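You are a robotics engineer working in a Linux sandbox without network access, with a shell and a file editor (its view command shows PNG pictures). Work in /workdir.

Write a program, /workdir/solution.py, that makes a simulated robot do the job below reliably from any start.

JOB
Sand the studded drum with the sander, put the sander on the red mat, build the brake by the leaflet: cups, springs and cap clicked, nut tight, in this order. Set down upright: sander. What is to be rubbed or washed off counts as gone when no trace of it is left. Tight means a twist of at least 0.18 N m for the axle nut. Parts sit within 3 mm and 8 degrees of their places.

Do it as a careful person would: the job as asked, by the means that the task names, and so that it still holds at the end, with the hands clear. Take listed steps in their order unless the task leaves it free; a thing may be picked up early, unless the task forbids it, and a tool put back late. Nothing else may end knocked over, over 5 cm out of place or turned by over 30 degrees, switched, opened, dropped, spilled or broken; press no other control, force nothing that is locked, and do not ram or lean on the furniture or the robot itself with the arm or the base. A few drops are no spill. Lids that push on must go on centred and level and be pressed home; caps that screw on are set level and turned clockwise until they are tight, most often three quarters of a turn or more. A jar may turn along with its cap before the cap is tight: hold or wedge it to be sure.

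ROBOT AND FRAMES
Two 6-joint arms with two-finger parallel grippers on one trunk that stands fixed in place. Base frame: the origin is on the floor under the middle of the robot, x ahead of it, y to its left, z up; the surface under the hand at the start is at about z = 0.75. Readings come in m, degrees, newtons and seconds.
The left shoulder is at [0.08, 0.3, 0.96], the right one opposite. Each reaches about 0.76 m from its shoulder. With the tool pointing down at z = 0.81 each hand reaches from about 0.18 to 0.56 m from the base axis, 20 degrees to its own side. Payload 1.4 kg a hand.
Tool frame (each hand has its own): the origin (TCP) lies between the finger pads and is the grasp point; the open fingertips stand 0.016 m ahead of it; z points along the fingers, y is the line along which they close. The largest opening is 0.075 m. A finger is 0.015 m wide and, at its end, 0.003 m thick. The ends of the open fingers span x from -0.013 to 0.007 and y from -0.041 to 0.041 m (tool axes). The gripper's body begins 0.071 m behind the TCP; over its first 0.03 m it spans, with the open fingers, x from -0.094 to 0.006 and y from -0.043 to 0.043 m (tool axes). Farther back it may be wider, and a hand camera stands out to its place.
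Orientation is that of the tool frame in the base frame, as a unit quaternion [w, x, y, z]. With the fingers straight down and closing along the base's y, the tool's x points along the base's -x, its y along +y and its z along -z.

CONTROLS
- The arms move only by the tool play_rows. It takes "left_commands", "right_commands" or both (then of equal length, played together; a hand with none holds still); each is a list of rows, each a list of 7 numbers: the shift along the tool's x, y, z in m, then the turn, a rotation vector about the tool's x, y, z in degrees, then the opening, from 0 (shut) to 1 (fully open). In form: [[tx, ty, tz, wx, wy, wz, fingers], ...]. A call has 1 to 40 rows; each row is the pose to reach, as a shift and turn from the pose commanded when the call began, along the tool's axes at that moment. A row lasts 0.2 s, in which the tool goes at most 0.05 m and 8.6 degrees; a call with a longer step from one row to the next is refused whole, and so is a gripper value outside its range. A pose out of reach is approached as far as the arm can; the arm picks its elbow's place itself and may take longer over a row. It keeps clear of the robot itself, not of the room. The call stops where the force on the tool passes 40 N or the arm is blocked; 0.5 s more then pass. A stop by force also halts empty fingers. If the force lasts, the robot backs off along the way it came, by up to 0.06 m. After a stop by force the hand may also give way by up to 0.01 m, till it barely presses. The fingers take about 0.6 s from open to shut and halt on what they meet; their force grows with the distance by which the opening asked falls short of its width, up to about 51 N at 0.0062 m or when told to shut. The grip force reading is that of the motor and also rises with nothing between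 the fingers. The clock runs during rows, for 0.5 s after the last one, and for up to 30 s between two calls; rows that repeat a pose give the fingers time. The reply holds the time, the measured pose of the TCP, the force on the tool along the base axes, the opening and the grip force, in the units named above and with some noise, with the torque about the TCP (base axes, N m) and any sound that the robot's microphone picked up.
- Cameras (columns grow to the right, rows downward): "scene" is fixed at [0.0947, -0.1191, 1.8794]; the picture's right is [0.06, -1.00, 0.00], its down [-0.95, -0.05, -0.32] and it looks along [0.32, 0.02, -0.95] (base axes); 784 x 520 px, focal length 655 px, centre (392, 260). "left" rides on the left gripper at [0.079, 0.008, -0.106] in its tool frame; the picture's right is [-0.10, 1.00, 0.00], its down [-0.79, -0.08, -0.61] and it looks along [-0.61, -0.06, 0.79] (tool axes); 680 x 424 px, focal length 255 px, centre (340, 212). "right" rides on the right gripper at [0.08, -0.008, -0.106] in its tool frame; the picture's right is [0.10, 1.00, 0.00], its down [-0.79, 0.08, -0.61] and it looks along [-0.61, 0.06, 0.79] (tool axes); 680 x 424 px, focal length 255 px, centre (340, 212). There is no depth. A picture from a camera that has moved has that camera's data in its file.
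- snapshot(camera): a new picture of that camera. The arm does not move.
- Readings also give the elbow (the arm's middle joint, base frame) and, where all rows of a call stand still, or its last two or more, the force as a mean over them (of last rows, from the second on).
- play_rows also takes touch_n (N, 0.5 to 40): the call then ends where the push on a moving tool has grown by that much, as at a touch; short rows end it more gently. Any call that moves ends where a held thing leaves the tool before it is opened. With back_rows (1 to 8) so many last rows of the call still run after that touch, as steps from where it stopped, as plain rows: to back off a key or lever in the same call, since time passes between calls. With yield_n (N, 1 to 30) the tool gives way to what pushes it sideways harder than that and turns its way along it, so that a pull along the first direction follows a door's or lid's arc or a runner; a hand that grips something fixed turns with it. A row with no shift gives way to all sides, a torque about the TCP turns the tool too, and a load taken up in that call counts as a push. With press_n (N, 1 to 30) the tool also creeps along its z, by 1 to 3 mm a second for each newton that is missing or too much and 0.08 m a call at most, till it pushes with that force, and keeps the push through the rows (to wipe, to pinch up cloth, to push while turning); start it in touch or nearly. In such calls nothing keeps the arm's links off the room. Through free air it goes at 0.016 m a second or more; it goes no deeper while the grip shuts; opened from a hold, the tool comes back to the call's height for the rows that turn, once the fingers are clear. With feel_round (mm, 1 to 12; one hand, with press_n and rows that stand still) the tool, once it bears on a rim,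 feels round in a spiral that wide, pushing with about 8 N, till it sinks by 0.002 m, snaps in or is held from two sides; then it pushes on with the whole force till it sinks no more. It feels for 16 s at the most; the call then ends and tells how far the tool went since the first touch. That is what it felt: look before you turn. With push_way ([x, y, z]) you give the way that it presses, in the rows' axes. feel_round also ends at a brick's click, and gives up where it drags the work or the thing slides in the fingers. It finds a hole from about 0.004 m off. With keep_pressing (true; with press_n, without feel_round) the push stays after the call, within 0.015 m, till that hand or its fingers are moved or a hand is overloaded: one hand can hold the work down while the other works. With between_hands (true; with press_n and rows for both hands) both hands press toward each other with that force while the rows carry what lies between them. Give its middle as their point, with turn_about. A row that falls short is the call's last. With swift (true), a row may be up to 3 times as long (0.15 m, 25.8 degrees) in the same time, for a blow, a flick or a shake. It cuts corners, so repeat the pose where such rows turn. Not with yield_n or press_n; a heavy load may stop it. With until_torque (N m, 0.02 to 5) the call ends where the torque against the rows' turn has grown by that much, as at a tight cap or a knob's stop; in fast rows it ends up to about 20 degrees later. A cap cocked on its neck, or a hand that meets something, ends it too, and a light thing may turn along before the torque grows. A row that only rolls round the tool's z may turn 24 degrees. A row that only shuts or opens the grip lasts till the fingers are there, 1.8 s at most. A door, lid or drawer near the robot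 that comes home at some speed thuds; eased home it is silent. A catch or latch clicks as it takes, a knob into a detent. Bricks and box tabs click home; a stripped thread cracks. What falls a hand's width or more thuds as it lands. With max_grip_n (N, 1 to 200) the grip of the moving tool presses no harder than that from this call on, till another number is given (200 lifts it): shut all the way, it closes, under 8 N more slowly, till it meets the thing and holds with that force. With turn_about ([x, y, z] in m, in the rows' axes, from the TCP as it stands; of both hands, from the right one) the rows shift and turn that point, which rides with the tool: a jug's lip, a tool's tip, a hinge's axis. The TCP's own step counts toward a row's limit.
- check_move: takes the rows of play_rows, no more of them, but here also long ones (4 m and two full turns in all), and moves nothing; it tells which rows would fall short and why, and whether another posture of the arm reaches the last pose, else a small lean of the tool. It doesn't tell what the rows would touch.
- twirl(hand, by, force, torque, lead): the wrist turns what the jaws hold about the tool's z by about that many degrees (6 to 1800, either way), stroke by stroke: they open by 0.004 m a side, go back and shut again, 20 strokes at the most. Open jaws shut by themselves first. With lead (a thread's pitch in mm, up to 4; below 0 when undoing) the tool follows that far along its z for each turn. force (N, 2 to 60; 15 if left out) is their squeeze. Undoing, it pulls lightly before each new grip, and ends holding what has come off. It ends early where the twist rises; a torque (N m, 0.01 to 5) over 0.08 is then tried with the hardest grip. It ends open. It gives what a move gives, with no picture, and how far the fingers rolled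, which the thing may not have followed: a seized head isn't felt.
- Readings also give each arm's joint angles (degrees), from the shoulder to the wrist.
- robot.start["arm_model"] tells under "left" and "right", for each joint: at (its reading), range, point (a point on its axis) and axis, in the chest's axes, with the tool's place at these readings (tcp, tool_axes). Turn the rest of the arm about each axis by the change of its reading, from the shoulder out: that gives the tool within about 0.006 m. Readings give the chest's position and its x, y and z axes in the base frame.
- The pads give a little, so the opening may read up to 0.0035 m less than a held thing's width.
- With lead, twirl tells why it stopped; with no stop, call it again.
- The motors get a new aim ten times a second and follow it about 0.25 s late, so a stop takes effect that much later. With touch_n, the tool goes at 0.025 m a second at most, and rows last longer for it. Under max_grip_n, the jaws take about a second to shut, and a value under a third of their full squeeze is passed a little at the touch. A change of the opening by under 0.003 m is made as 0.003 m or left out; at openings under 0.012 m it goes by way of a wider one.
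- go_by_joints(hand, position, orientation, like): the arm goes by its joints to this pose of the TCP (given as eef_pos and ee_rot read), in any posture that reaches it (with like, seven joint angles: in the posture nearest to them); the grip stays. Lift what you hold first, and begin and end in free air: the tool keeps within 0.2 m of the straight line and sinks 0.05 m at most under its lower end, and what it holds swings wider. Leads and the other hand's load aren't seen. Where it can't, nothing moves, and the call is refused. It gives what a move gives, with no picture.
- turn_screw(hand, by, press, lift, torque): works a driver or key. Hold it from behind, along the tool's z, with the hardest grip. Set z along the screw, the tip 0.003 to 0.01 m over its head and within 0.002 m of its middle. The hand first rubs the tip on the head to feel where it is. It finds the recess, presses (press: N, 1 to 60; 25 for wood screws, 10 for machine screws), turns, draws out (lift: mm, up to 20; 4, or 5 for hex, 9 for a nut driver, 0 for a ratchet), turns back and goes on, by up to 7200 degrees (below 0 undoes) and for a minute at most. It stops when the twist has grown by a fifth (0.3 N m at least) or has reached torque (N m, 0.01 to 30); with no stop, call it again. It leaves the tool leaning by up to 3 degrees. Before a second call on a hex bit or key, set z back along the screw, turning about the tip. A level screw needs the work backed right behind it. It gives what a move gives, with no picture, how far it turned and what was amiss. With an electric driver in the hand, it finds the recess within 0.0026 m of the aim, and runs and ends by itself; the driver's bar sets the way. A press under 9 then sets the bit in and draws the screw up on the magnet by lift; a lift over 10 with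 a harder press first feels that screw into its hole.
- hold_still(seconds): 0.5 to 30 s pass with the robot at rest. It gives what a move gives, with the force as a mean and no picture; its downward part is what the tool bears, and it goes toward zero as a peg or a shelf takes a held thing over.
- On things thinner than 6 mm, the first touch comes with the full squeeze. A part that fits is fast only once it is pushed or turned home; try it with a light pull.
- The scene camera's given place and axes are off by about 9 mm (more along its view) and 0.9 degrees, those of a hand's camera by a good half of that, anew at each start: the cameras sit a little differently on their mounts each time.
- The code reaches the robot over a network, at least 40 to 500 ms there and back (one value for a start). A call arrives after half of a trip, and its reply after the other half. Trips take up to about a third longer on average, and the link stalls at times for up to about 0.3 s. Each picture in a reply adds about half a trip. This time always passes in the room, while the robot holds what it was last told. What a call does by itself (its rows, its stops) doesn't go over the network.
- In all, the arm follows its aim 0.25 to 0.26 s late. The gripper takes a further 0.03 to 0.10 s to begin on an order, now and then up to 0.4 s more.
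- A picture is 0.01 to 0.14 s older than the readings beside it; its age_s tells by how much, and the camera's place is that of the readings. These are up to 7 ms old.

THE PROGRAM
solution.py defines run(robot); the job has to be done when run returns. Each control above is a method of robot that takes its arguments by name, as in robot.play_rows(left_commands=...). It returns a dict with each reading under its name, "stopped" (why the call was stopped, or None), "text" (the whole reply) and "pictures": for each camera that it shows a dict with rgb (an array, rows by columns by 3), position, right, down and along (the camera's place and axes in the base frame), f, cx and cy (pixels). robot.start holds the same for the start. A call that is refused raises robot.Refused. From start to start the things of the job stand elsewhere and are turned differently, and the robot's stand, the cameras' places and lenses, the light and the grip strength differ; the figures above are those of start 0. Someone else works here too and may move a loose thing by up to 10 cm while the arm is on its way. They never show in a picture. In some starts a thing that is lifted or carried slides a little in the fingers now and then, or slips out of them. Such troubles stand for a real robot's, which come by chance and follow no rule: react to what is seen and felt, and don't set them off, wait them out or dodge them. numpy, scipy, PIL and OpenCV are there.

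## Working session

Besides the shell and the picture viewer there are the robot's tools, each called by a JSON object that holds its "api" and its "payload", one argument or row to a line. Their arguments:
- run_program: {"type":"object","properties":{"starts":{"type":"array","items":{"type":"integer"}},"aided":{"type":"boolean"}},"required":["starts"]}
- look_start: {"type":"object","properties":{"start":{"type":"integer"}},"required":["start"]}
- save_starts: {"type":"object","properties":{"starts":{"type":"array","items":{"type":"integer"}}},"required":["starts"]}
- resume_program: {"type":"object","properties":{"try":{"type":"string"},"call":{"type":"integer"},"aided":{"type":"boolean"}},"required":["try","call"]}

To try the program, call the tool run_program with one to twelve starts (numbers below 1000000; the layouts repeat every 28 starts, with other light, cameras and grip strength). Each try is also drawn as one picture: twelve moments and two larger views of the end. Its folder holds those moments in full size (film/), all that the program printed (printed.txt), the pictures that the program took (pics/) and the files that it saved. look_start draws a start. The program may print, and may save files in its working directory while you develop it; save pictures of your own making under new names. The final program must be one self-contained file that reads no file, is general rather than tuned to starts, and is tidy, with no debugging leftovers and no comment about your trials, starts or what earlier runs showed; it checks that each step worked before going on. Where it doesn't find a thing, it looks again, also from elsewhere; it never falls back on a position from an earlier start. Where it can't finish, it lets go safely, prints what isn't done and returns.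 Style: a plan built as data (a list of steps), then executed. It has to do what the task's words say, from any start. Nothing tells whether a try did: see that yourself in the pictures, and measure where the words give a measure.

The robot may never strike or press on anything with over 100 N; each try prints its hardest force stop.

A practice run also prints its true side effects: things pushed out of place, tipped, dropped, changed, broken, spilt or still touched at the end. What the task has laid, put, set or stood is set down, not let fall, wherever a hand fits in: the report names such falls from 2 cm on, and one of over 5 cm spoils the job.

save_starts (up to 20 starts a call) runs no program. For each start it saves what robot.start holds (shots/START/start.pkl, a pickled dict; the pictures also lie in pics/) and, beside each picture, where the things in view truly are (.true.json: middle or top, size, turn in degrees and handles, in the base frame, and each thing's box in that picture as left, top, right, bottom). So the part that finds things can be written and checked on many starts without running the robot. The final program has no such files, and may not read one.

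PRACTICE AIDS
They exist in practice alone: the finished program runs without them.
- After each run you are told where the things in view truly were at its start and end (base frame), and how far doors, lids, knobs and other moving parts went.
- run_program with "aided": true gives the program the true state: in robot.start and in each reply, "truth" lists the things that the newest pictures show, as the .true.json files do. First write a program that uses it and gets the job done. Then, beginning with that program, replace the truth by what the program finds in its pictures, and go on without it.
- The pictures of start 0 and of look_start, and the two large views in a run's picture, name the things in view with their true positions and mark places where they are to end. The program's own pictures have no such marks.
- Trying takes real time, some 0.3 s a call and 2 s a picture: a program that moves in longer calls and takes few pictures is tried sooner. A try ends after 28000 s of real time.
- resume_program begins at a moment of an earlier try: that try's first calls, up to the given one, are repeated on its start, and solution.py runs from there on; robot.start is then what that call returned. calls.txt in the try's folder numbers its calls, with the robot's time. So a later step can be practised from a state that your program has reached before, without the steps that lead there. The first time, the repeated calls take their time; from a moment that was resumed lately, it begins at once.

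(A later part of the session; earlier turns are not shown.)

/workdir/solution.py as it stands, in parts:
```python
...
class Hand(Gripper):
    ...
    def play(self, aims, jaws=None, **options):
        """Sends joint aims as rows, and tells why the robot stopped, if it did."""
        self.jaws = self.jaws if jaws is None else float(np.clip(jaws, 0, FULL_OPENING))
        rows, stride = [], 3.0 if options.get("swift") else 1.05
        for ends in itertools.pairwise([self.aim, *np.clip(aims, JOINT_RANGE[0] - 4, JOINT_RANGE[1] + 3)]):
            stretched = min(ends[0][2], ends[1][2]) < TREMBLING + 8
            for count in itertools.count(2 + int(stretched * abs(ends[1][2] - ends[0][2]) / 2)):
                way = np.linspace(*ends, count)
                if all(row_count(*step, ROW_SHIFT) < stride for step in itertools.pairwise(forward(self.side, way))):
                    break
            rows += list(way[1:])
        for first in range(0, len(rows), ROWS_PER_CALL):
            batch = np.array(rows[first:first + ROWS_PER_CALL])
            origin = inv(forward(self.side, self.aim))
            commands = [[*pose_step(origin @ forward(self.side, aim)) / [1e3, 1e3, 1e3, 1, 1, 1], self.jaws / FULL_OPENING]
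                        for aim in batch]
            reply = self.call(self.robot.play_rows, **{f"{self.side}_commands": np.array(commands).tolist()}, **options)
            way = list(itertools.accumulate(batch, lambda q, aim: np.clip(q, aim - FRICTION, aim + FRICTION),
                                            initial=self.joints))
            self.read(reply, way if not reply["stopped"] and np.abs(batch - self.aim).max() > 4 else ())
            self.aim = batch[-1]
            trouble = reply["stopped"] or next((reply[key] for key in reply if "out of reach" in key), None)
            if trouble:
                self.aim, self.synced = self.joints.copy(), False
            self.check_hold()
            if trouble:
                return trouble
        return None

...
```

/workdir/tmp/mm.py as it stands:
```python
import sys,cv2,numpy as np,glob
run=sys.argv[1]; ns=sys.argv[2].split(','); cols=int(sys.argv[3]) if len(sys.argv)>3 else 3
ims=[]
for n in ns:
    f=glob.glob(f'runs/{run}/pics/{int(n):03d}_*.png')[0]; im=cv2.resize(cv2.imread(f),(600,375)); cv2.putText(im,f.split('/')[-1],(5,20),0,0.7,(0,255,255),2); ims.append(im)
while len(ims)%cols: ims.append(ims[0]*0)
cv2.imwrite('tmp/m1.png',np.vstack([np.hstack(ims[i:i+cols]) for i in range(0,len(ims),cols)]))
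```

View /workdir/tmp/m226.png

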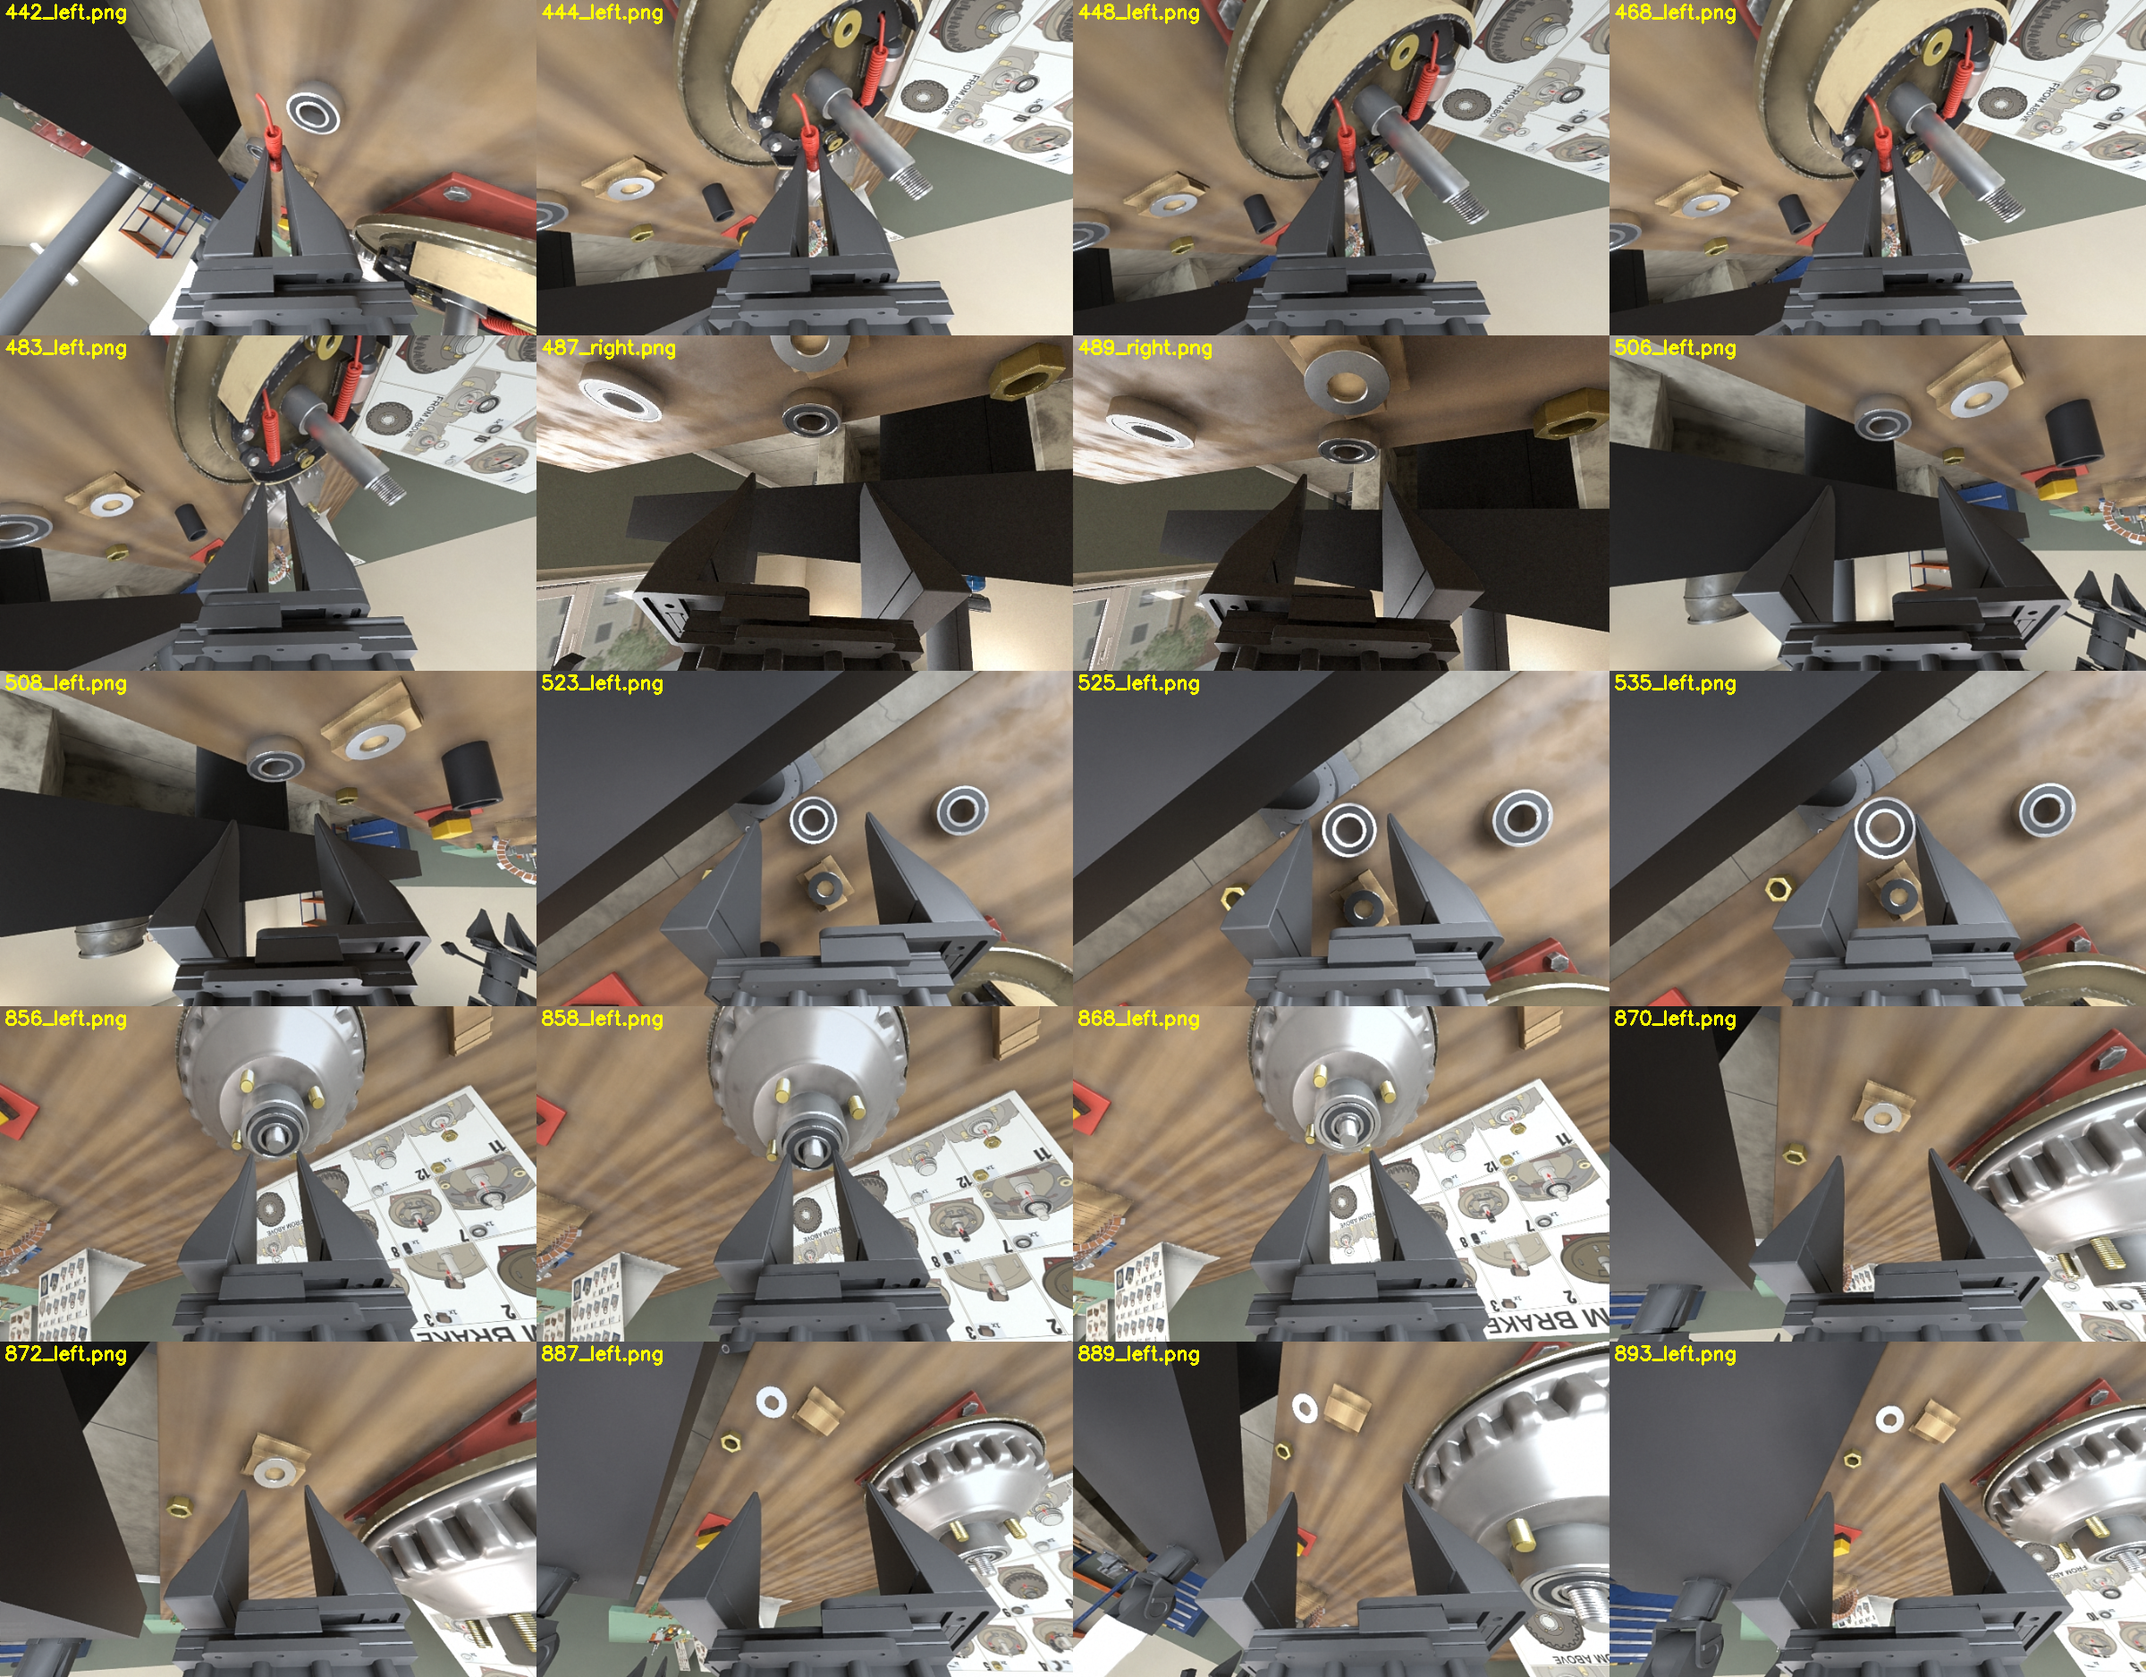

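```bash
cd /workdir && sed -n 770,840p runs/103_start226/calls.txt | tr '\n' ';' | sed 's/ play_rows//g; s/ s;/;/g'; echo; awk '/go_by_joints/ && prev !~ /go_by_joints/ {print $1} {prev=$0}' runs/103_start226/calls.txt | tr '\n' ' '; echo; grep -h "hardest\|stopped" runs/0[5-9]*/log.txt runs/10*/log.txt | head -3; python tmp/mm.py 103_start235 930,932,934,944,946,948,957,959,961,975,978,980,985,987,991,997,999,1001,1003,1011 4; sed -n '/^def check_seat/,/^def insert/p' solution.py | head -5; cat src/o_nut.py
```

```text
770 1280.5;771 1280.6 s snapshot;772 1282.1;773 1282.9;774 1284.4;775 1285.6;776 1285.7 s snapshot;777 1291.8;778 1291.8 s snapshot;779 1292.8;780 1293.6;781 1294.4;782 1295.5;783 1295.6 s snapshot;784 1296.6;785 1297.4;786 1298.2;787 1299.0;788 1300.6;789 1301.6;790 1301.6 s snapshot;791 1302.7;792 1303.5;793 1305.1;794 1307.1;795 1309.1;796 1311.5;797 1312.3;798 1313.0;799 1314.0;800 1315.4;801 1315.5 s snapshot;802 1324.3;803 1330.9;804 1331.0 s snapshot;805 1332.1;806 1332.2 s snapshot;807 1333.2;808 1334.5;809 1336.5;810 1338.5;811 1340.5;812 1342.5;813 1344.5;814 1345.3;815 1346.5;816 1346.6 s snapshot;817 1354.3;818 1354.3 s snapshot;819 1355.5;820 1355.5 s snapshot;821 1357.1;822 1357.9;823 1358.7;824 1359.5;825 1360.2;826 1361.0;827 1361.8;828 1362.8;829 1363.8;830 1364.6;831 1365.6;832 1367.1;833 1367.9 s go_by_joints;834 1369.9;835 1370.0 s snapshot;836 1372.3;837 1372.4 s snapshot;838 1378.4;839 1378.5 s snapshot;840 1385.2;
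4 7 457 475 551 567 587 620 629 632 647 657 668 674 682 685 688 691 694 697 700 708 714 717 720 723 726 729 732 735 738 741 744 747 753 833 
[28] 30 stopped in row 8 (left hand): the arm was blocked (hand on something outside); the commanded pose is now the measured one [  2.4  -0.6 140.6] [-0.1  0.2  1.1] [([0.545, 0.07, 0.883], 1, [0.877, 0.89])]
[30] 30 stopped in row 6 (left hand): the arm was blocked (hand on something outside); the commanded pose is now the measured one [  3.9  -2.2 139.3] [ 0.1 -0.3  2. ] [([0.545, 0.07, 0.883], 1, [0.877, 0.889])]
[39] 6 20.9 20.9 -0.3 37.3 [ 1.7 -0.5 -0.6] [ 2.1 -1.2  3.2] stopped in row 9 (left hand): the torque grew by the amount asked; the commanded pose is now the measured one [([0.545, 0.07, 0.898], -152.0, 0, [0.892, 0.904])]
def check_seat(cell, hand, seat, pressed=True):
    """Makes sure that a thing is in its seat; where one picture leaves doubt, others are taken from other sides."""
    thing = cell.fitted[seat]
    things = list(dict.fromkeys([*cell.marks, thing]))
    heights = np.arange(0, seat.entry + 1, 3) if seat.forces else ()


# ---------------------------------------------------------------------------------------------
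# The nut is run down in strokes: the leaning hand swings round the spindle like a spanner.
# ---------------------------------------------------------------------------------------------

NUT_START, NUT_SEAT, SPANNER_FLOOR, SPANNER_OPENING, STROKE = 151.0, 142.0, 145.5, 36.0, 60.0
SNUG, TIGHT = 0.09, 0.25   # N m, beyond what it takes to run the nut down


def spanner_plan(cell, nut):
    """The hand that turns the nut, and its pose on the plate at the start of a stroke."""
    yaws, plans = np.arange(0, 360, 5), []
    for hand, pitch in itertools.product(cell.hands, PITCHES):
        room, poses = cell.room(hand, [nut]), rz(yaws) @ pinch(SPANNER_FLOOR, pitch)
        tools = cell.plate.pose @ poses
        costs = np.maximum(strain(room.joints(tools)), strain(room.joints(shift(z=10) @ tools)))
        reached = costs < np.inf
        costs[reached] += np.where(room.arm_gap(tools[reached], room.joints(tools[reached])) > 8, 0, np.inf)
        worst = np.max([np.roll(costs, k) for k in range(-1, int(STROKE / 5) + 2)], 0)
        plans.append((worst.min(), hand, poses[worst.argmin()]))
    cost, hand, start = min(plans, key=lambda plan: plan[0])
    if cost == np.inf:
        raise Failed("no hand can turn the nut")
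    LOG("spanner", cost, hand.side, lean(start), heading(start[:3, 2]))
    return hand, start


def grip_nut(hand, nut, pose):
    """Shuts the jaws on the nut; if they are too low, they meet the washer."""
    for attempt in range(4):
        hand.settle(shift(z=attempt) @ pose, GRIP_POINT, (2.5, 3), 2 + attempt)
        hand.play([hand.aim], 0)
        excess = hand.opening - NUT.grasps[0].width
        if abs(excess) < 4:
            return
        let_go(hand, SPANNER_OPENING - hand.opening)
    raise Lost(nut) if excess < 0 else Failed("the jaws do not fit the nut")


def tighten(cell, nut):
    hand, start = spanner_plan(cell, nut)

    def at(angle):
        return cell.plate.pose @ rz(-angle) @ start

    def angle_at(pose):
        return wrap(heading(at(0)[:3, 1]) - heading(pose[:3, 1]))

    def swing(last, pace, rest=0, **options):
        angles = np.linspace(angle_at(hand.pose), last, int(abs(last - angle_at(hand.pose)) / pace) + 2)
        return hand.follow([hand.joints_for(at(angle)) for angle in [*angles[1:], *[last] * rest]], **options)

    def extra_torque():
        return hand.torque[2] - (np.median(running) if len(running) > 4 else 0.1)

    running, snug, firm = [], False, 0
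    cell.travel(hand, cell.room(hand).clear_of(at(0), 25), SPANNER_OPENING)
    for stroke in range(50):
        if stroke % 6 == 0:
            nut.loosen([0, 0, 1.5, 0, 0, 4])
            cell.look(hand, [*cell.marks, nut])
        if stroke == 0:
            hand.go(at(0), 8)
        first = (angle_at(nut.pose) + 5) % STROKE - 5
        swing(first, ROW_TURN)
        grip_nut(hand, nut, at(first))
        before = angle_at(hand.pose)
        while angle_at(hand.pose) < STROKE - 6:
            last = angle_at(hand.pose)
            stopped = swing(min(last + 11, STROKE) if snug else STROKE, 6, 4 if snug else 1, until_torque=0.6)
            LOG("turn", stroke, hand.opening, angle_at(hand.pose), hand.torque[2] * 10, extra_torque() * 10, (stopped or "")[:60], (inv(cell.plate.pose) @ nut.pose)[2, 3])
            snug = snug or bool(stopped) or extra_torque() > SNUG
            firm += extra_torque() > TIGHT or angle_at(hand.pose) < last + 1
            tight = firm >= 2 or extra_torque() > 1.7 * TIGHT
            if tight:
                break
            hand.sync()
        running += [hand.torque[2]] * (not snug)
        nut.base = nut.base @ rz(before - angle_at(hand.pose))
        let_go(hand, SPANNER_OPENING - hand.opening)
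        if tight:
            break
    cell.back_off(hand, 30)
    nut.loosen([0, 0, 1.5, 0, 0, 4])
    cell.look(hand, [*cell.marks, nut])
    if not tight or (inv(cell.plate.pose) @ nut.pose)[2, 3] > NUT_SEAT + 2.5:
        raise Failed("the nut is not tight")
```

View /workdir/tmp/m1.png

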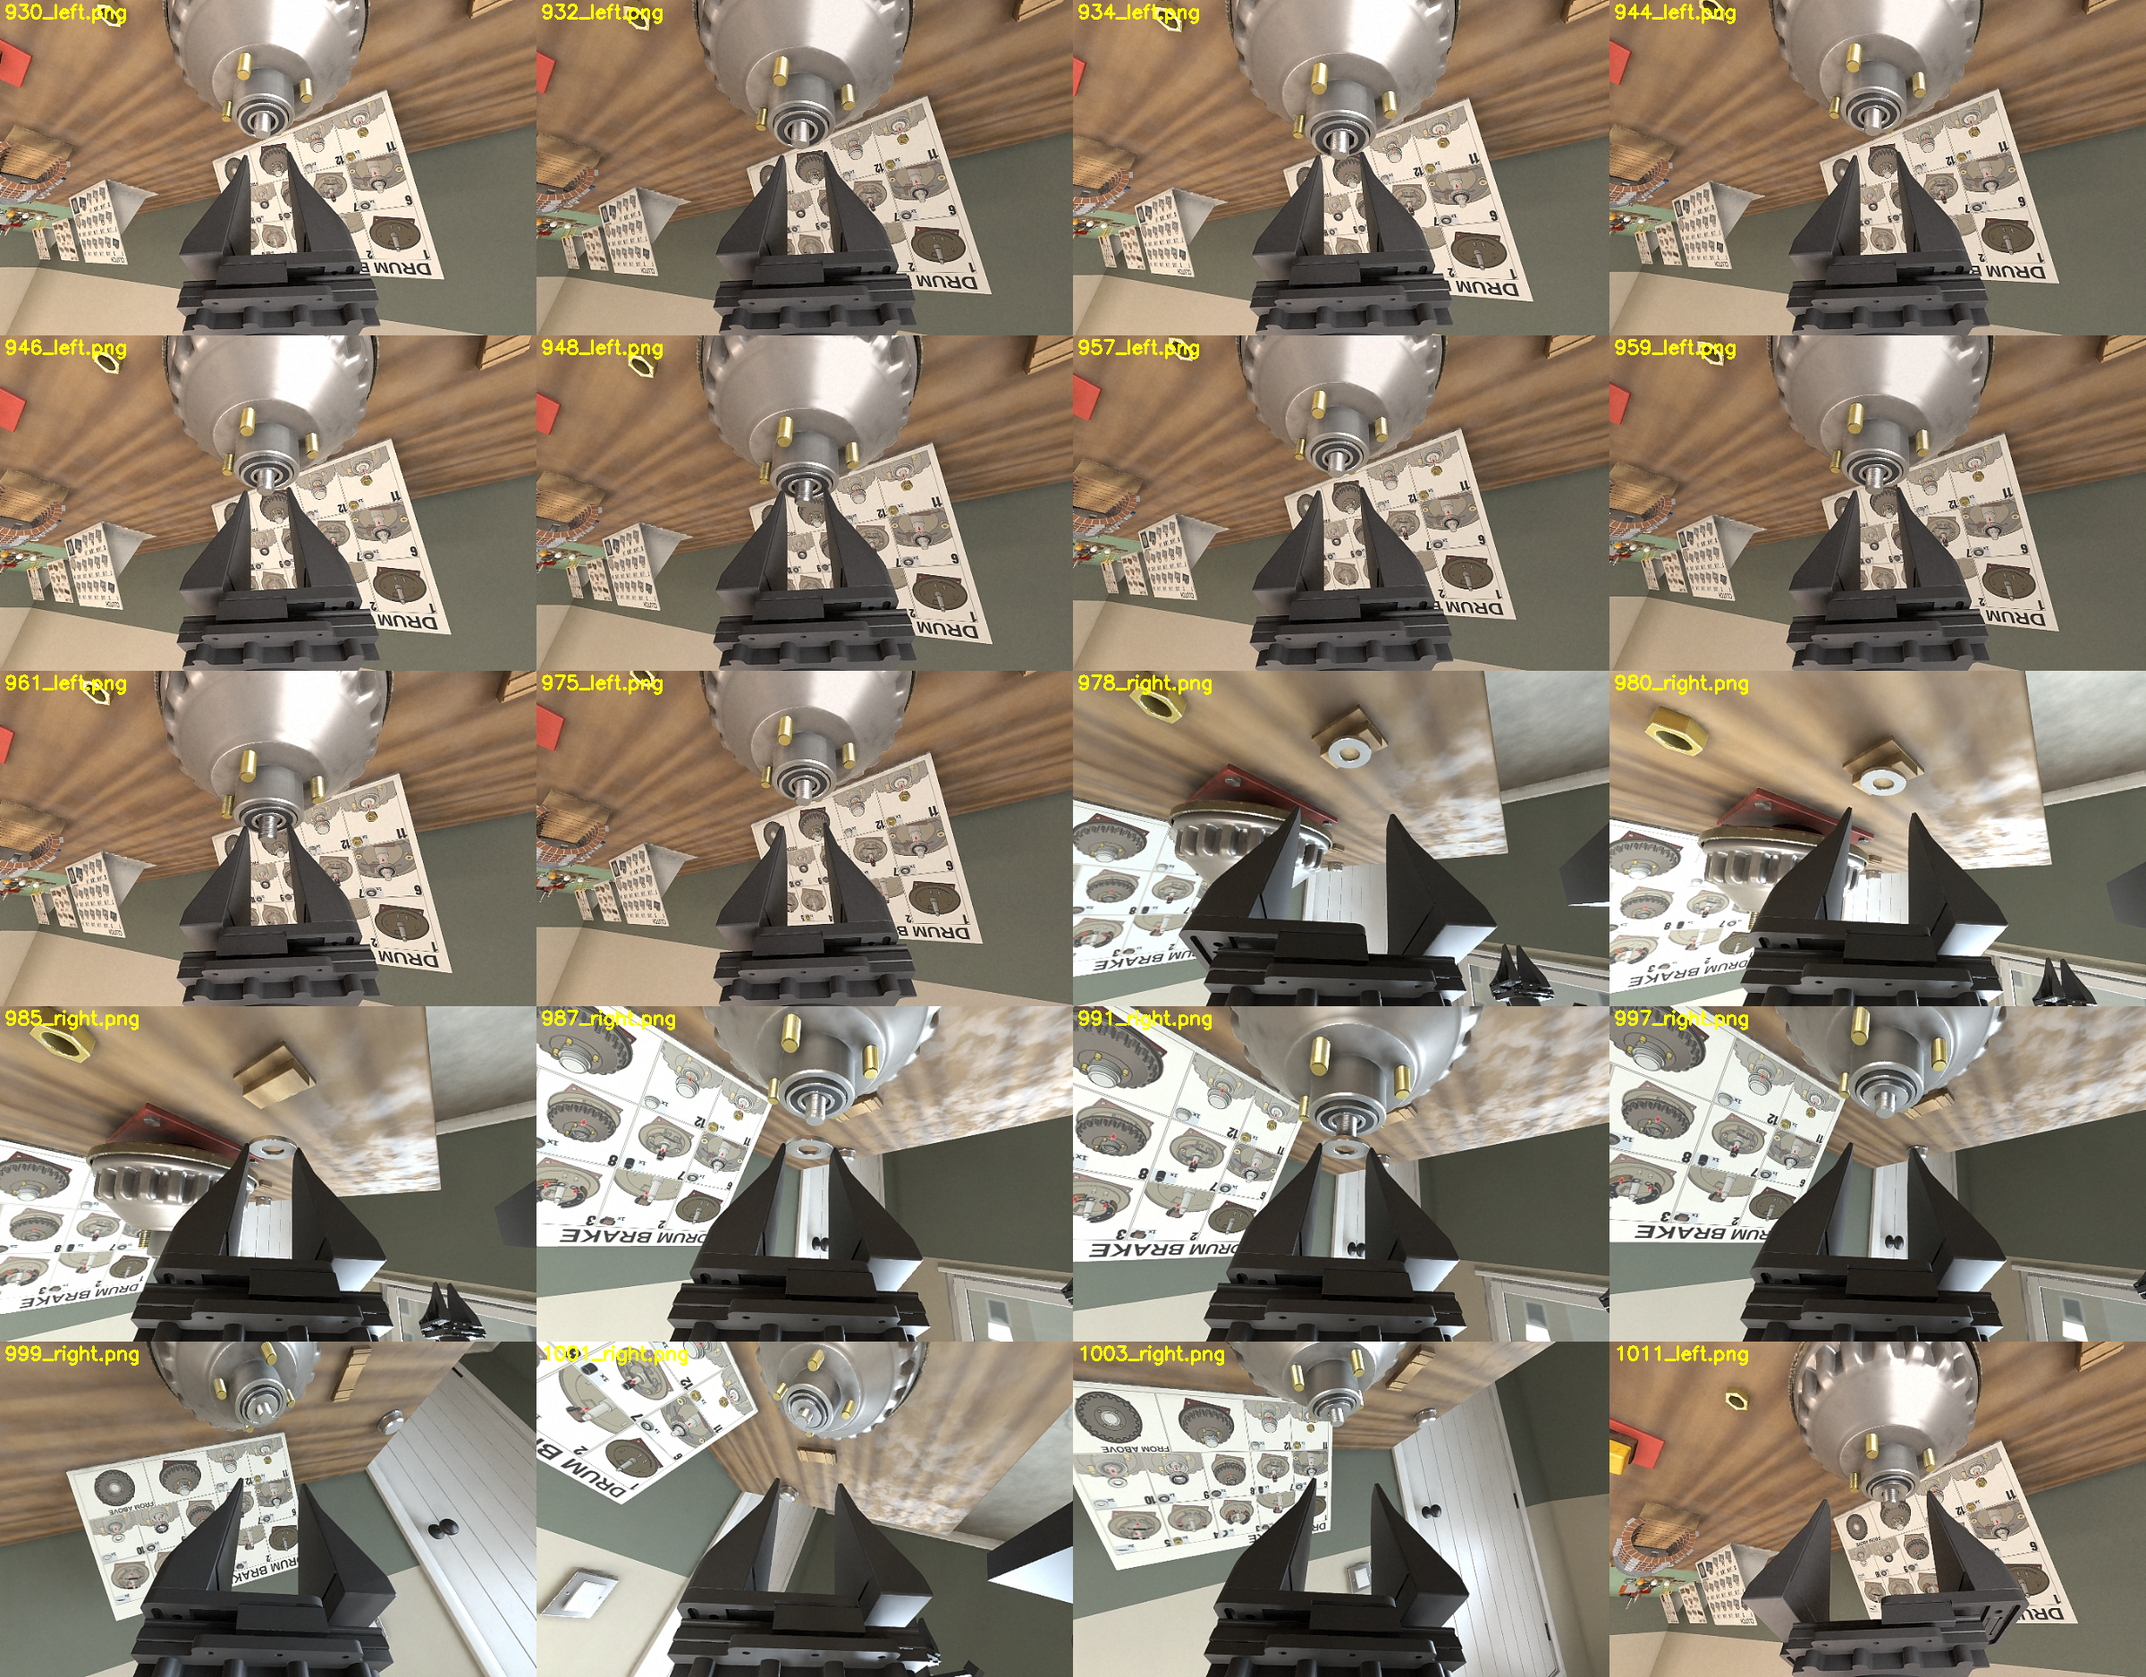

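```bash
cd /workdir; wc -l src/*.py solution.py; cat src/g_hand.py
```

```text
   129 src/a_base.py
   139 src/b_shape.py
   139 src/c_fit.py
    73 src/d_kin.py
    41 src/dev0.py
    25 src/dev1.py
   146 src/e_belief.py
    68 src/f_parts.py
   331 src/g_hand.py
   171 src/h_room.py
   163 src/i_kinds.py
   187 src/j_cell.py
   158 src/k_route.py
   483 src/l_moves.py
   104 src/m_sand.py
   289 src/n_drum.py
    88 src/o_nut.py
   192 src/p_find.py
   212 src/q_survey.py
   325 src/r_job.py
  3360 solution.py
  6823 total
# ---------------------------------------------------------------------------------------------
# A hand: where it truly is, and how its soft, sticky joints are brought to a pose.
# ---------------------------------------------------------------------------------------------

FULL_OPENING, HARDEST_GRIP = 75.0, 200.0
JOINT_RANGE = np.array([[-140, -80, 24, -84, 8, -114], [80, 112, 170, 84, 172, 114]])
USUAL_TORQUES = np.array([0, 9, 5, 0.7, 0, 0])
PLAY = 0.18
ERROR_SIGMA = np.array([[1.0, 0.8, 0.8, 2.2, 1.8, 2.2],       # of the joints' zeros
                        [0.0, 0.03, 0.04, 0.15, 0.15, 0.2],   # of their bend under 1 N m
                        [0.04, 0.03, 0.02, 0.02, 0.04, 0.04]])  # of their backlash
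ERROR_MEAN = np.array([[0.0] * 6, [0.0, 0.045, 0.03, 0.6, 0.7, 0.3], [0.16, 0.04, 0.0, 0.0, 0.07, 0.06]])
WOBBLE = np.array([0.05, 0.04, 0.05, 0.12, 0.12, 0.12])
REACH_ERROR = (-3.0, 2.5)   # mean and spread

# z; x of the edge on the camera's side and of the far edge; y of the inner and the outer face
FINGER_SECTIONS = [(-49, 6.3, -67.1, 3.1, 23.4), (-39, 6.3, -56.2, 2.6, 19.3), (-27, 6.3, -44.4, 2.0, 14.3),
                   (-15, 6.3, -33.5, 1.5, 9.0), (-3, 6.2, -23.1, 0.95, 6.0), (7, 6.2, -14.6, 0.5, 4.5),
                   (14, 6.2, -8.6, 0.2, 3.2), (16, 5.5, -6.2, 0.3, 2.9), (17, 4.2, -4.1, 0.6, 2.3)]
FINGERS = {s: loft([[(x, s * y, z) for x, y in [(far, inner), (near, inner), (near, outer), (far, outer)][::s]]
                    for z, near, far, inner, outer in FINGER_SECTIONS], BLACK, ends=(0, 1)) for s in (1, -1)}
PALM = (prism(box(-95, 8, -66, 66), -84, -49, BLACK) + prism(box(-85, -10, -34, 34), -250, -84, BLACK)).faces
STALK = (prism(box(0, 70, -10, 10), -126, -102, BLACK) + prism(box(62, 104, -32, 32), -134, -92, BLACK)).faces
BEAM = prism(ring(48, 6), -0.15, 1.15, BLACK).faces


def read_pose(reply, side):
    pose = shift(*np.array(reply[f"{side}_eef_pos"]) * 1000 - BENCH)
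    pose[:3, :3] = Rotation.from_quat(np.roll(reply[f"{side}_ee_rot"], -1)).as_matrix()
    return pose


class Gripper:
    """Where a hand, its fingers and its camera truly are, given the readings."""

    def __init__(self, belief, side, start):
        self.belief, self.side = belief, side
        self.mount = inv(read_pose(start, side)) @ Picture(start["pictures"][side]).told
        self.joints, self.slack = np.delete(start[f"{side}_joint angles"], 2), np.zeros(6)
        self.opening = FULL_OPENING
        self.weight, self.bears = 0.0, np.zeros(3)   # of the load, and where on the tool it hangs
        self.push = np.zeros(3)                      # the force that the tool is to put on what it touches
        self.forget()
        self.read(start)

    def forget(self):
        """Begins with what holds for any such arm. Pictures do not tell how far out things are, all together; its reach does."""
        belief, side, joints = self.belief, self.side, self.joints
        belief.reset((side, "errors"), ERROR_SIGMA.ravel(), ERROR_MEAN.ravel())
        belief.reset((side, "wobble"), WOBBLE)
        belief.reset((side, "foot"), [4.0, 3.0, 2.0, 0.3, 0.5, 0.0])
        belief.reset((side, "mount"), [3.2, 3.2, 5.5, 0.3, 0.3, 0.3])
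        belief.reset((side, "jaws"), [0.2])
        usual = tool_pose([*shoulder(side)[:2] + [480, 0], 80], 0, 35)
        self.joints = inverse(side, usual)
        self.terms = self.error_terms(self.joints, np.zeros(6))
        pose, motion = self.frame(belief.mean)
        belief.tell((adjoint(shift(*-pose[:3, 3])) @ motion)[0], usual[0, 3] - pose[0, 3] + REACH_ERROR[0], REACH_ERROR[1])
        self.joints, self.terms, self.measured = joints, self.error_terms(joints, self.slack), False

    def read(self, reply, way=()):
        """Takes in a reply; way: joint angles that the arm has passed since the last one."""
        joints = inverse(self.side, read_pose(reply, self.side))
        told = np.delete(reply[f"{self.side}_joint angles"], 2)
        if not np.abs(joints - told).max() < 0.5:
            joints = told
        steps = np.diff([self.joints, *way, joints], axis=0)
        for step in steps:
            self.slack = np.clip(self.slack + step / PLAY, -1, 1)
        kept = np.exp(-np.abs(steps).sum(0) / 12)
        self.belief.fade((self.side, "wobble"), kept, WOBBLE * np.sqrt(1 - kept ** 2))
        opening = reply[f"{self.side}_opening"] * 1000
        if opening != self.opening:
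            self.belief.reset((self.side, "jaws"), [0.1 if opening > FULL_OPENING - 0.5 else 0.4 if opening else 3.0])
        self.joints, self.opening = joints, opening
        self.force = np.array(reply[f"{self.side}_ft_force"])
        self.torque = np.array(reply[f"{self.side}_wrist_torque"])
        self.terms = self.error_terms(joints, self.slack)

    def burden(self, joints):
        """The torques on the joints from the load and from the push."""
        point = apply(forward(self.side, joints), self.bears)
        return joint_torques(self.side, joints, -self.weight * UP - self.push, point)

    def error_terms(self, joints, slack):
        torques = weight_torques(self.side, joints) + self.burden(joints) - USUAL_TORQUES
        return np.hstack([np.eye(6), np.diag(torques), -np.diag(slack)])

    def error(self, x):
        blocks = self.belief.blocks
        return self.terms @ x[blocks[self.side, "errors"]] + x[blocks[self.side, "wobble"]]

    def frame(self, x):
        links = link_poses(self.side, self.joints + self.error(x))
        motion, turns = np.zeros((6, len(x))), screws(self.side, links)
        motion[:, self.belief.blocks[self.side, "errors"]] = turns @ self.terms
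        motion[:, self.belief.blocks[self.side, "wobble"]] = turns
        motion[:, self.belief.blocks[self.side, "foot"]] = adjoint(shift(*shoulder(self.side)))
        return self.foot(x) @ links[-1], motion

    def foot(self, x):
        place = shift(*shoulder(self.side))
        return place @ step_pose(x[self.belief.blocks[self.side, "foot"]]) @ inv(place)

    def camera(self, x):
        return self.belief.stepped(x, (self.side, "mount"), self.mount, self.mount, self.frame)

    def finger(self, sign, x):
        (pose, motion), block = self.frame(x), self.belief.blocks[self.side, "jaws"]
        motion[:3, block] = sign * pose[:3, 1:2] / 2
        return pose @ shift(y=sign * (self.opening + x[block][0]) / 2), motion

    @property
    def pose(self):
        return self.frame(self.belief.mean)[0]

    @property
    def eye(self):
        return self.camera(self.belief.mean)[0]

    @property
    def body(self):
        return apply(self.pose, PALM)

    @property
    def fingers(self):
        return np.concatenate([apply(sight.frame(self.belief.mean)[0], sight.shape.faces) for sight in self.sights])

    @property
    def solid(self):
        """All of the hand and the arm that may hide things from another camera."""
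        joints = [link[:3, 3] for link in link_poses(self.side, self.joints)[1:5]]
        arm = [apply(along(*pair), BEAM * [1, 1, np.linalg.norm(pair[1] - pair[0])]) for pair in itertools.pairwise(joints)]
        return np.concatenate([self.body, apply(self.pose, STALK), self.fingers, *arm])

    @property
    def sights(self):
        return [Sight(shape, functools.partial(self.finger, sign)) for sign, shape in FINGERS.items()]


ROWS_PER_CALL, ROW_SHIFT, ROW_TURN = 40, 42.0, 7.5
TREMBLING = 33.0   # with the elbow straighter than this, the arm trembles
FRICTION = np.array([0.3, 0.9, 0.6, 0.55, 0.5, 0.45])           # how far each joint trails its aim
STIFFNESS = np.array([1.4, 1.4, 1.4, 0.175, 0.175, 0.175])       # N m for each degree that it trails


class Failed(Exception):
    """A step did not work."""


class Lost(Failed):
    """A thing is not where it was thought to be."""

    def __init__(self, thing, words="is not where it should be"):
        super().__init__(f"the {thing.kind.name} {words}")
        self.thing = thing


class OutOfReach(Lost):
    """No hand can get at a thing where it is thought to be."""


class Hopeless(Failed):
    """It is of no use to try the step again."""


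class NoWay(Failed):
    """A hand has not moved, as there is no free way."""


def between(first, second, share):
    """The pose that is a share of the way from one pose to another."""
    return first @ step_pose(share * pose_step(inv(first) @ second))


def row_count(first, second, pace):
    step = pose_step(inv(first) @ second)
    return max(np.linalg.norm(step[:3]) / min(pace, ROW_SHIFT), np.linalg.norm(step[3:]) / ROW_TURN)


class Hand(Gripper):
    stays = False   # where it is, while the other one moves
    grip_limit = HARDEST_GRIP

    def __init__(self, robot, belief, side):
        super().__init__(belief, side, robot.start)
        self.robot, self.aim, self.jaws, self.synced = robot, self.joints.copy(), FULL_OPENING, False
        self.ahead, self.bias = np.zeros(6), np.zeros(6)
        self.held, self.grasp, self.parked, self.clicks = None, None, False, 0
        self.shunned = []   # poses at which something has not worked

    def joints_for(self, pose, short=7.0):
        """The readings at which the tool is truly at a pose, or falls a little short of it."""
        joints = inverse(self.side, inv(self.foot(self.belief.mean)) @ pose, short)
        if np.isnan(joints).any():
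            raise Failed(f"the {self.side} arm is too short")
        errors = self.belief.mean[self.belief.blocks[self.side, "errors"]]
        return joints - self.error(self.belief.mean) - (self.error_terms(joints, self.slack) - self.terms) @ errors

    def play(self, aims, jaws=None, **options):
        """Sends joint aims as rows, and tells why the robot stopped, if it did."""
        self.jaws = self.jaws if jaws is None else float(np.clip(jaws, 0, FULL_OPENING))
        rows, stride = [], 3.0 if options.get("swift") else 1.05
        for ends in itertools.pairwise([self.aim, *np.clip(aims, JOINT_RANGE[0] - 4, JOINT_RANGE[1] + 3)]):
            stretched = min(ends[0][2], ends[1][2]) < TREMBLING + 8
            for count in itertools.count(2 + int(stretched * abs(ends[1][2] - ends[0][2]) / 2)):
                way = np.linspace(*ends, count)
                if all(row_count(*step, ROW_SHIFT) < stride for step in itertools.pairwise(forward(self.side, way))):
                    break
            rows += list(way[1:])
        for first in range(0, len(rows), ROWS_PER_CALL):
            batch = np.array(rows[first:first + ROWS_PER_CALL])
            origin = inv(forward(self.side, self.aim))
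            commands = [[*pose_step(origin @ forward(self.side, aim)) / [1e3, 1e3, 1e3, 1, 1, 1], self.jaws / FULL_OPENING]
                        for aim in batch]
            reply = self.call(self.robot.play_rows, **{f"{self.side}_commands": np.array(commands).tolist()}, **options)
            way = list(itertools.accumulate(batch, lambda q, aim: np.clip(q, aim - FRICTION, aim + FRICTION),
                                            initial=self.joints))
            self.read(reply, way if not reply["stopped"] and np.abs(batch - self.aim).max() > 4 else ())
            self.aim = batch[-1]
            trouble = reply["stopped"] or next((reply[key] for key in reply if "out of reach" in key), None)
            if trouble:
                self.aim, self.synced = self.joints.copy(), False
            self.check_hold()
            if trouble:
                return trouble
        return None

    def squeeze(self, limit):
        """The options for a move that set another limit to the grip."""
        before, self.grip_limit = self.grip_limit, limit
        return {} if limit == before else {"max_grip_n": limit}

    def call(self, control, **arguments):
        try:
            self.reply = control(**arguments)
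        except self.robot.Refused as refusal:
            raise Failed(f"the {self.side} arm refused a move: {refusal}") from None
        self.clicks += "snap" in str(self.reply.get("heard"))
        return self.reply

    def check_hold(self):
        if self.held and (self.opening < max(self.grasp.width - 7, self.grasp.width / 3) or "left the tool" in str(self.reply["stopped"])):
            thing, self.held = self.held, None
            raise Lost(thing)

    def jump(self, aim):
        """Gives the robot a joint aim outright, and tells why it stopped, if it did."""
        pose = forward(self.side, aim)
        quaternion = np.roll(Rotation.from_matrix(pose[:3, :3]).as_quat(), 1)
        try:
            self.read(self.call(self.robot.go_by_joints, hand=self.side, position=((pose[:3, 3] + BENCH) / 1000).tolist(),
                                orientation=quaternion.tolist(), like=np.insert(aim, 2, 0).tolist()))
        except Failed:
            return self.read(self.call(self.robot.hold_still, seconds=0.5)) if self.stays else self.play([aim])
        self.synced = not self.reply["stopped"]
        self.aim = aim if self.synced else self.joints.copy()
        self.check_hold()
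        return self.reply["stopped"]

    def relax(self):
        """Stops pushing, and stays where it is."""
        self.push = np.zeros(3)
        self.follow([self.joints])

    def sync(self):
        """In free air: the robot's own aim is unknown after a stop."""
        if not self.synced:
            self.jump(self.aim)

    @property
    def friction(self):
        """The shoulder sticks the more, the more it bears."""
        return FRICTION + 0.06 * (weight_torques(self.side, self.joints)[1] - 8.5) * np.eye(6)[1]

    def lead(self, way):
        """Aims that draw the joints along a way: each runs ahead by its friction and by its burden."""
        aims, friction = [], self.friction
        for last, joints in zip([self.joints, *way], way):
            self.ahead = np.clip(self.ahead + 6 * (joints - last), -friction, friction)
            aims.append(joints + self.ahead + self.bias - self.burden(joints) / STIFFNESS)
        return aims

    def follow(self, way, jaws=None, **options):
        return self.play(self.lead(way), jaws, **options)

    def line(self, goal, pace=ROW_SHIFT, start=None):
        """The joint readings along a straight line to a pose."""
        start = self.pose if start is None else start
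        count = max(1, int(np.ceil(row_count(start, goal, pace))))
        return [self.joints_for(between(start, goal, k / count)) for k in range(1, count + 1)]

    def go(self, goal, pace=ROW_SHIFT, jaws=None, **options):
        return self.follow(self.line(goal, pace), jaws, **options)

    def settle(self, goal, point=(0, 0, 0), tolerance=(1.0, 1.0), tries=6):
        """Brings a point of the tool to where a pose has it, within tolerances sideways and in height."""
        bias = self.bias
        for attempt in range(tries + 1):
            miss = apply(goal, point) - apply(self.pose, point)
            off = max(np.hypot(*miss[:2]) / tolerance[0], abs(miss[2]) / tolerance[1])
            if off < 1 or attempt == tries:
                self.bias = self.bias if off < 2.5 else bias   # else it was not friction that held it up
                return off
            self.play([self.nudge(self.joints_for(goal))])

    def nudge(self, target):
        """The aim that works the joints, which have stuck short of a target, on towards it."""
        error, friction = target - self.joints, self.friction
        self.ahead = np.clip(np.where(error * self.ahead < 0, 0.4 * self.ahead, self.ahead) + 3 * error, -friction, friction)
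        self.bias = np.clip(self.bias + np.where(np.abs(self.ahead) == friction, 0.3 * error.clip(-1, 1), 0), -1.2, 1.2)
        return target + self.ahead + self.bias - self.burden(target) / STIFFNESS

    @property
    def points(self):
        """Points all over the hand and the forearm."""
        elbow, wrist, swing = (link[:3, 3] for link in link_poses(self.side, self.joints)[2:5])
        centres = np.r_[apply(self.pose, HAND_BALLS[:, :3]), np.linspace(elbow, wrist, 8), [swing]]
        radii = np.r_[HAND_BALLS[:, 3], [ARM_RADIUS] * 9]
        skin = centres[:, None] + radii[:, None, None] * ALL_ROUND
        return np.r_[skin.reshape(-1, 3), apply(self.pose, finger_points(self.opening))]

    def snapshot(self):
        return Picture(self.robot.snapshot(camera=self.side)["pictures"][self.side])


def tool_pose(position, yaw, pitch, roll=0.0):
    """The fingers point down, then are raised by pitch towards the heading yaw."""
    return shift(*position) @ rz(yaw) @ ry(180 - pitch) @ rz(roll)
```

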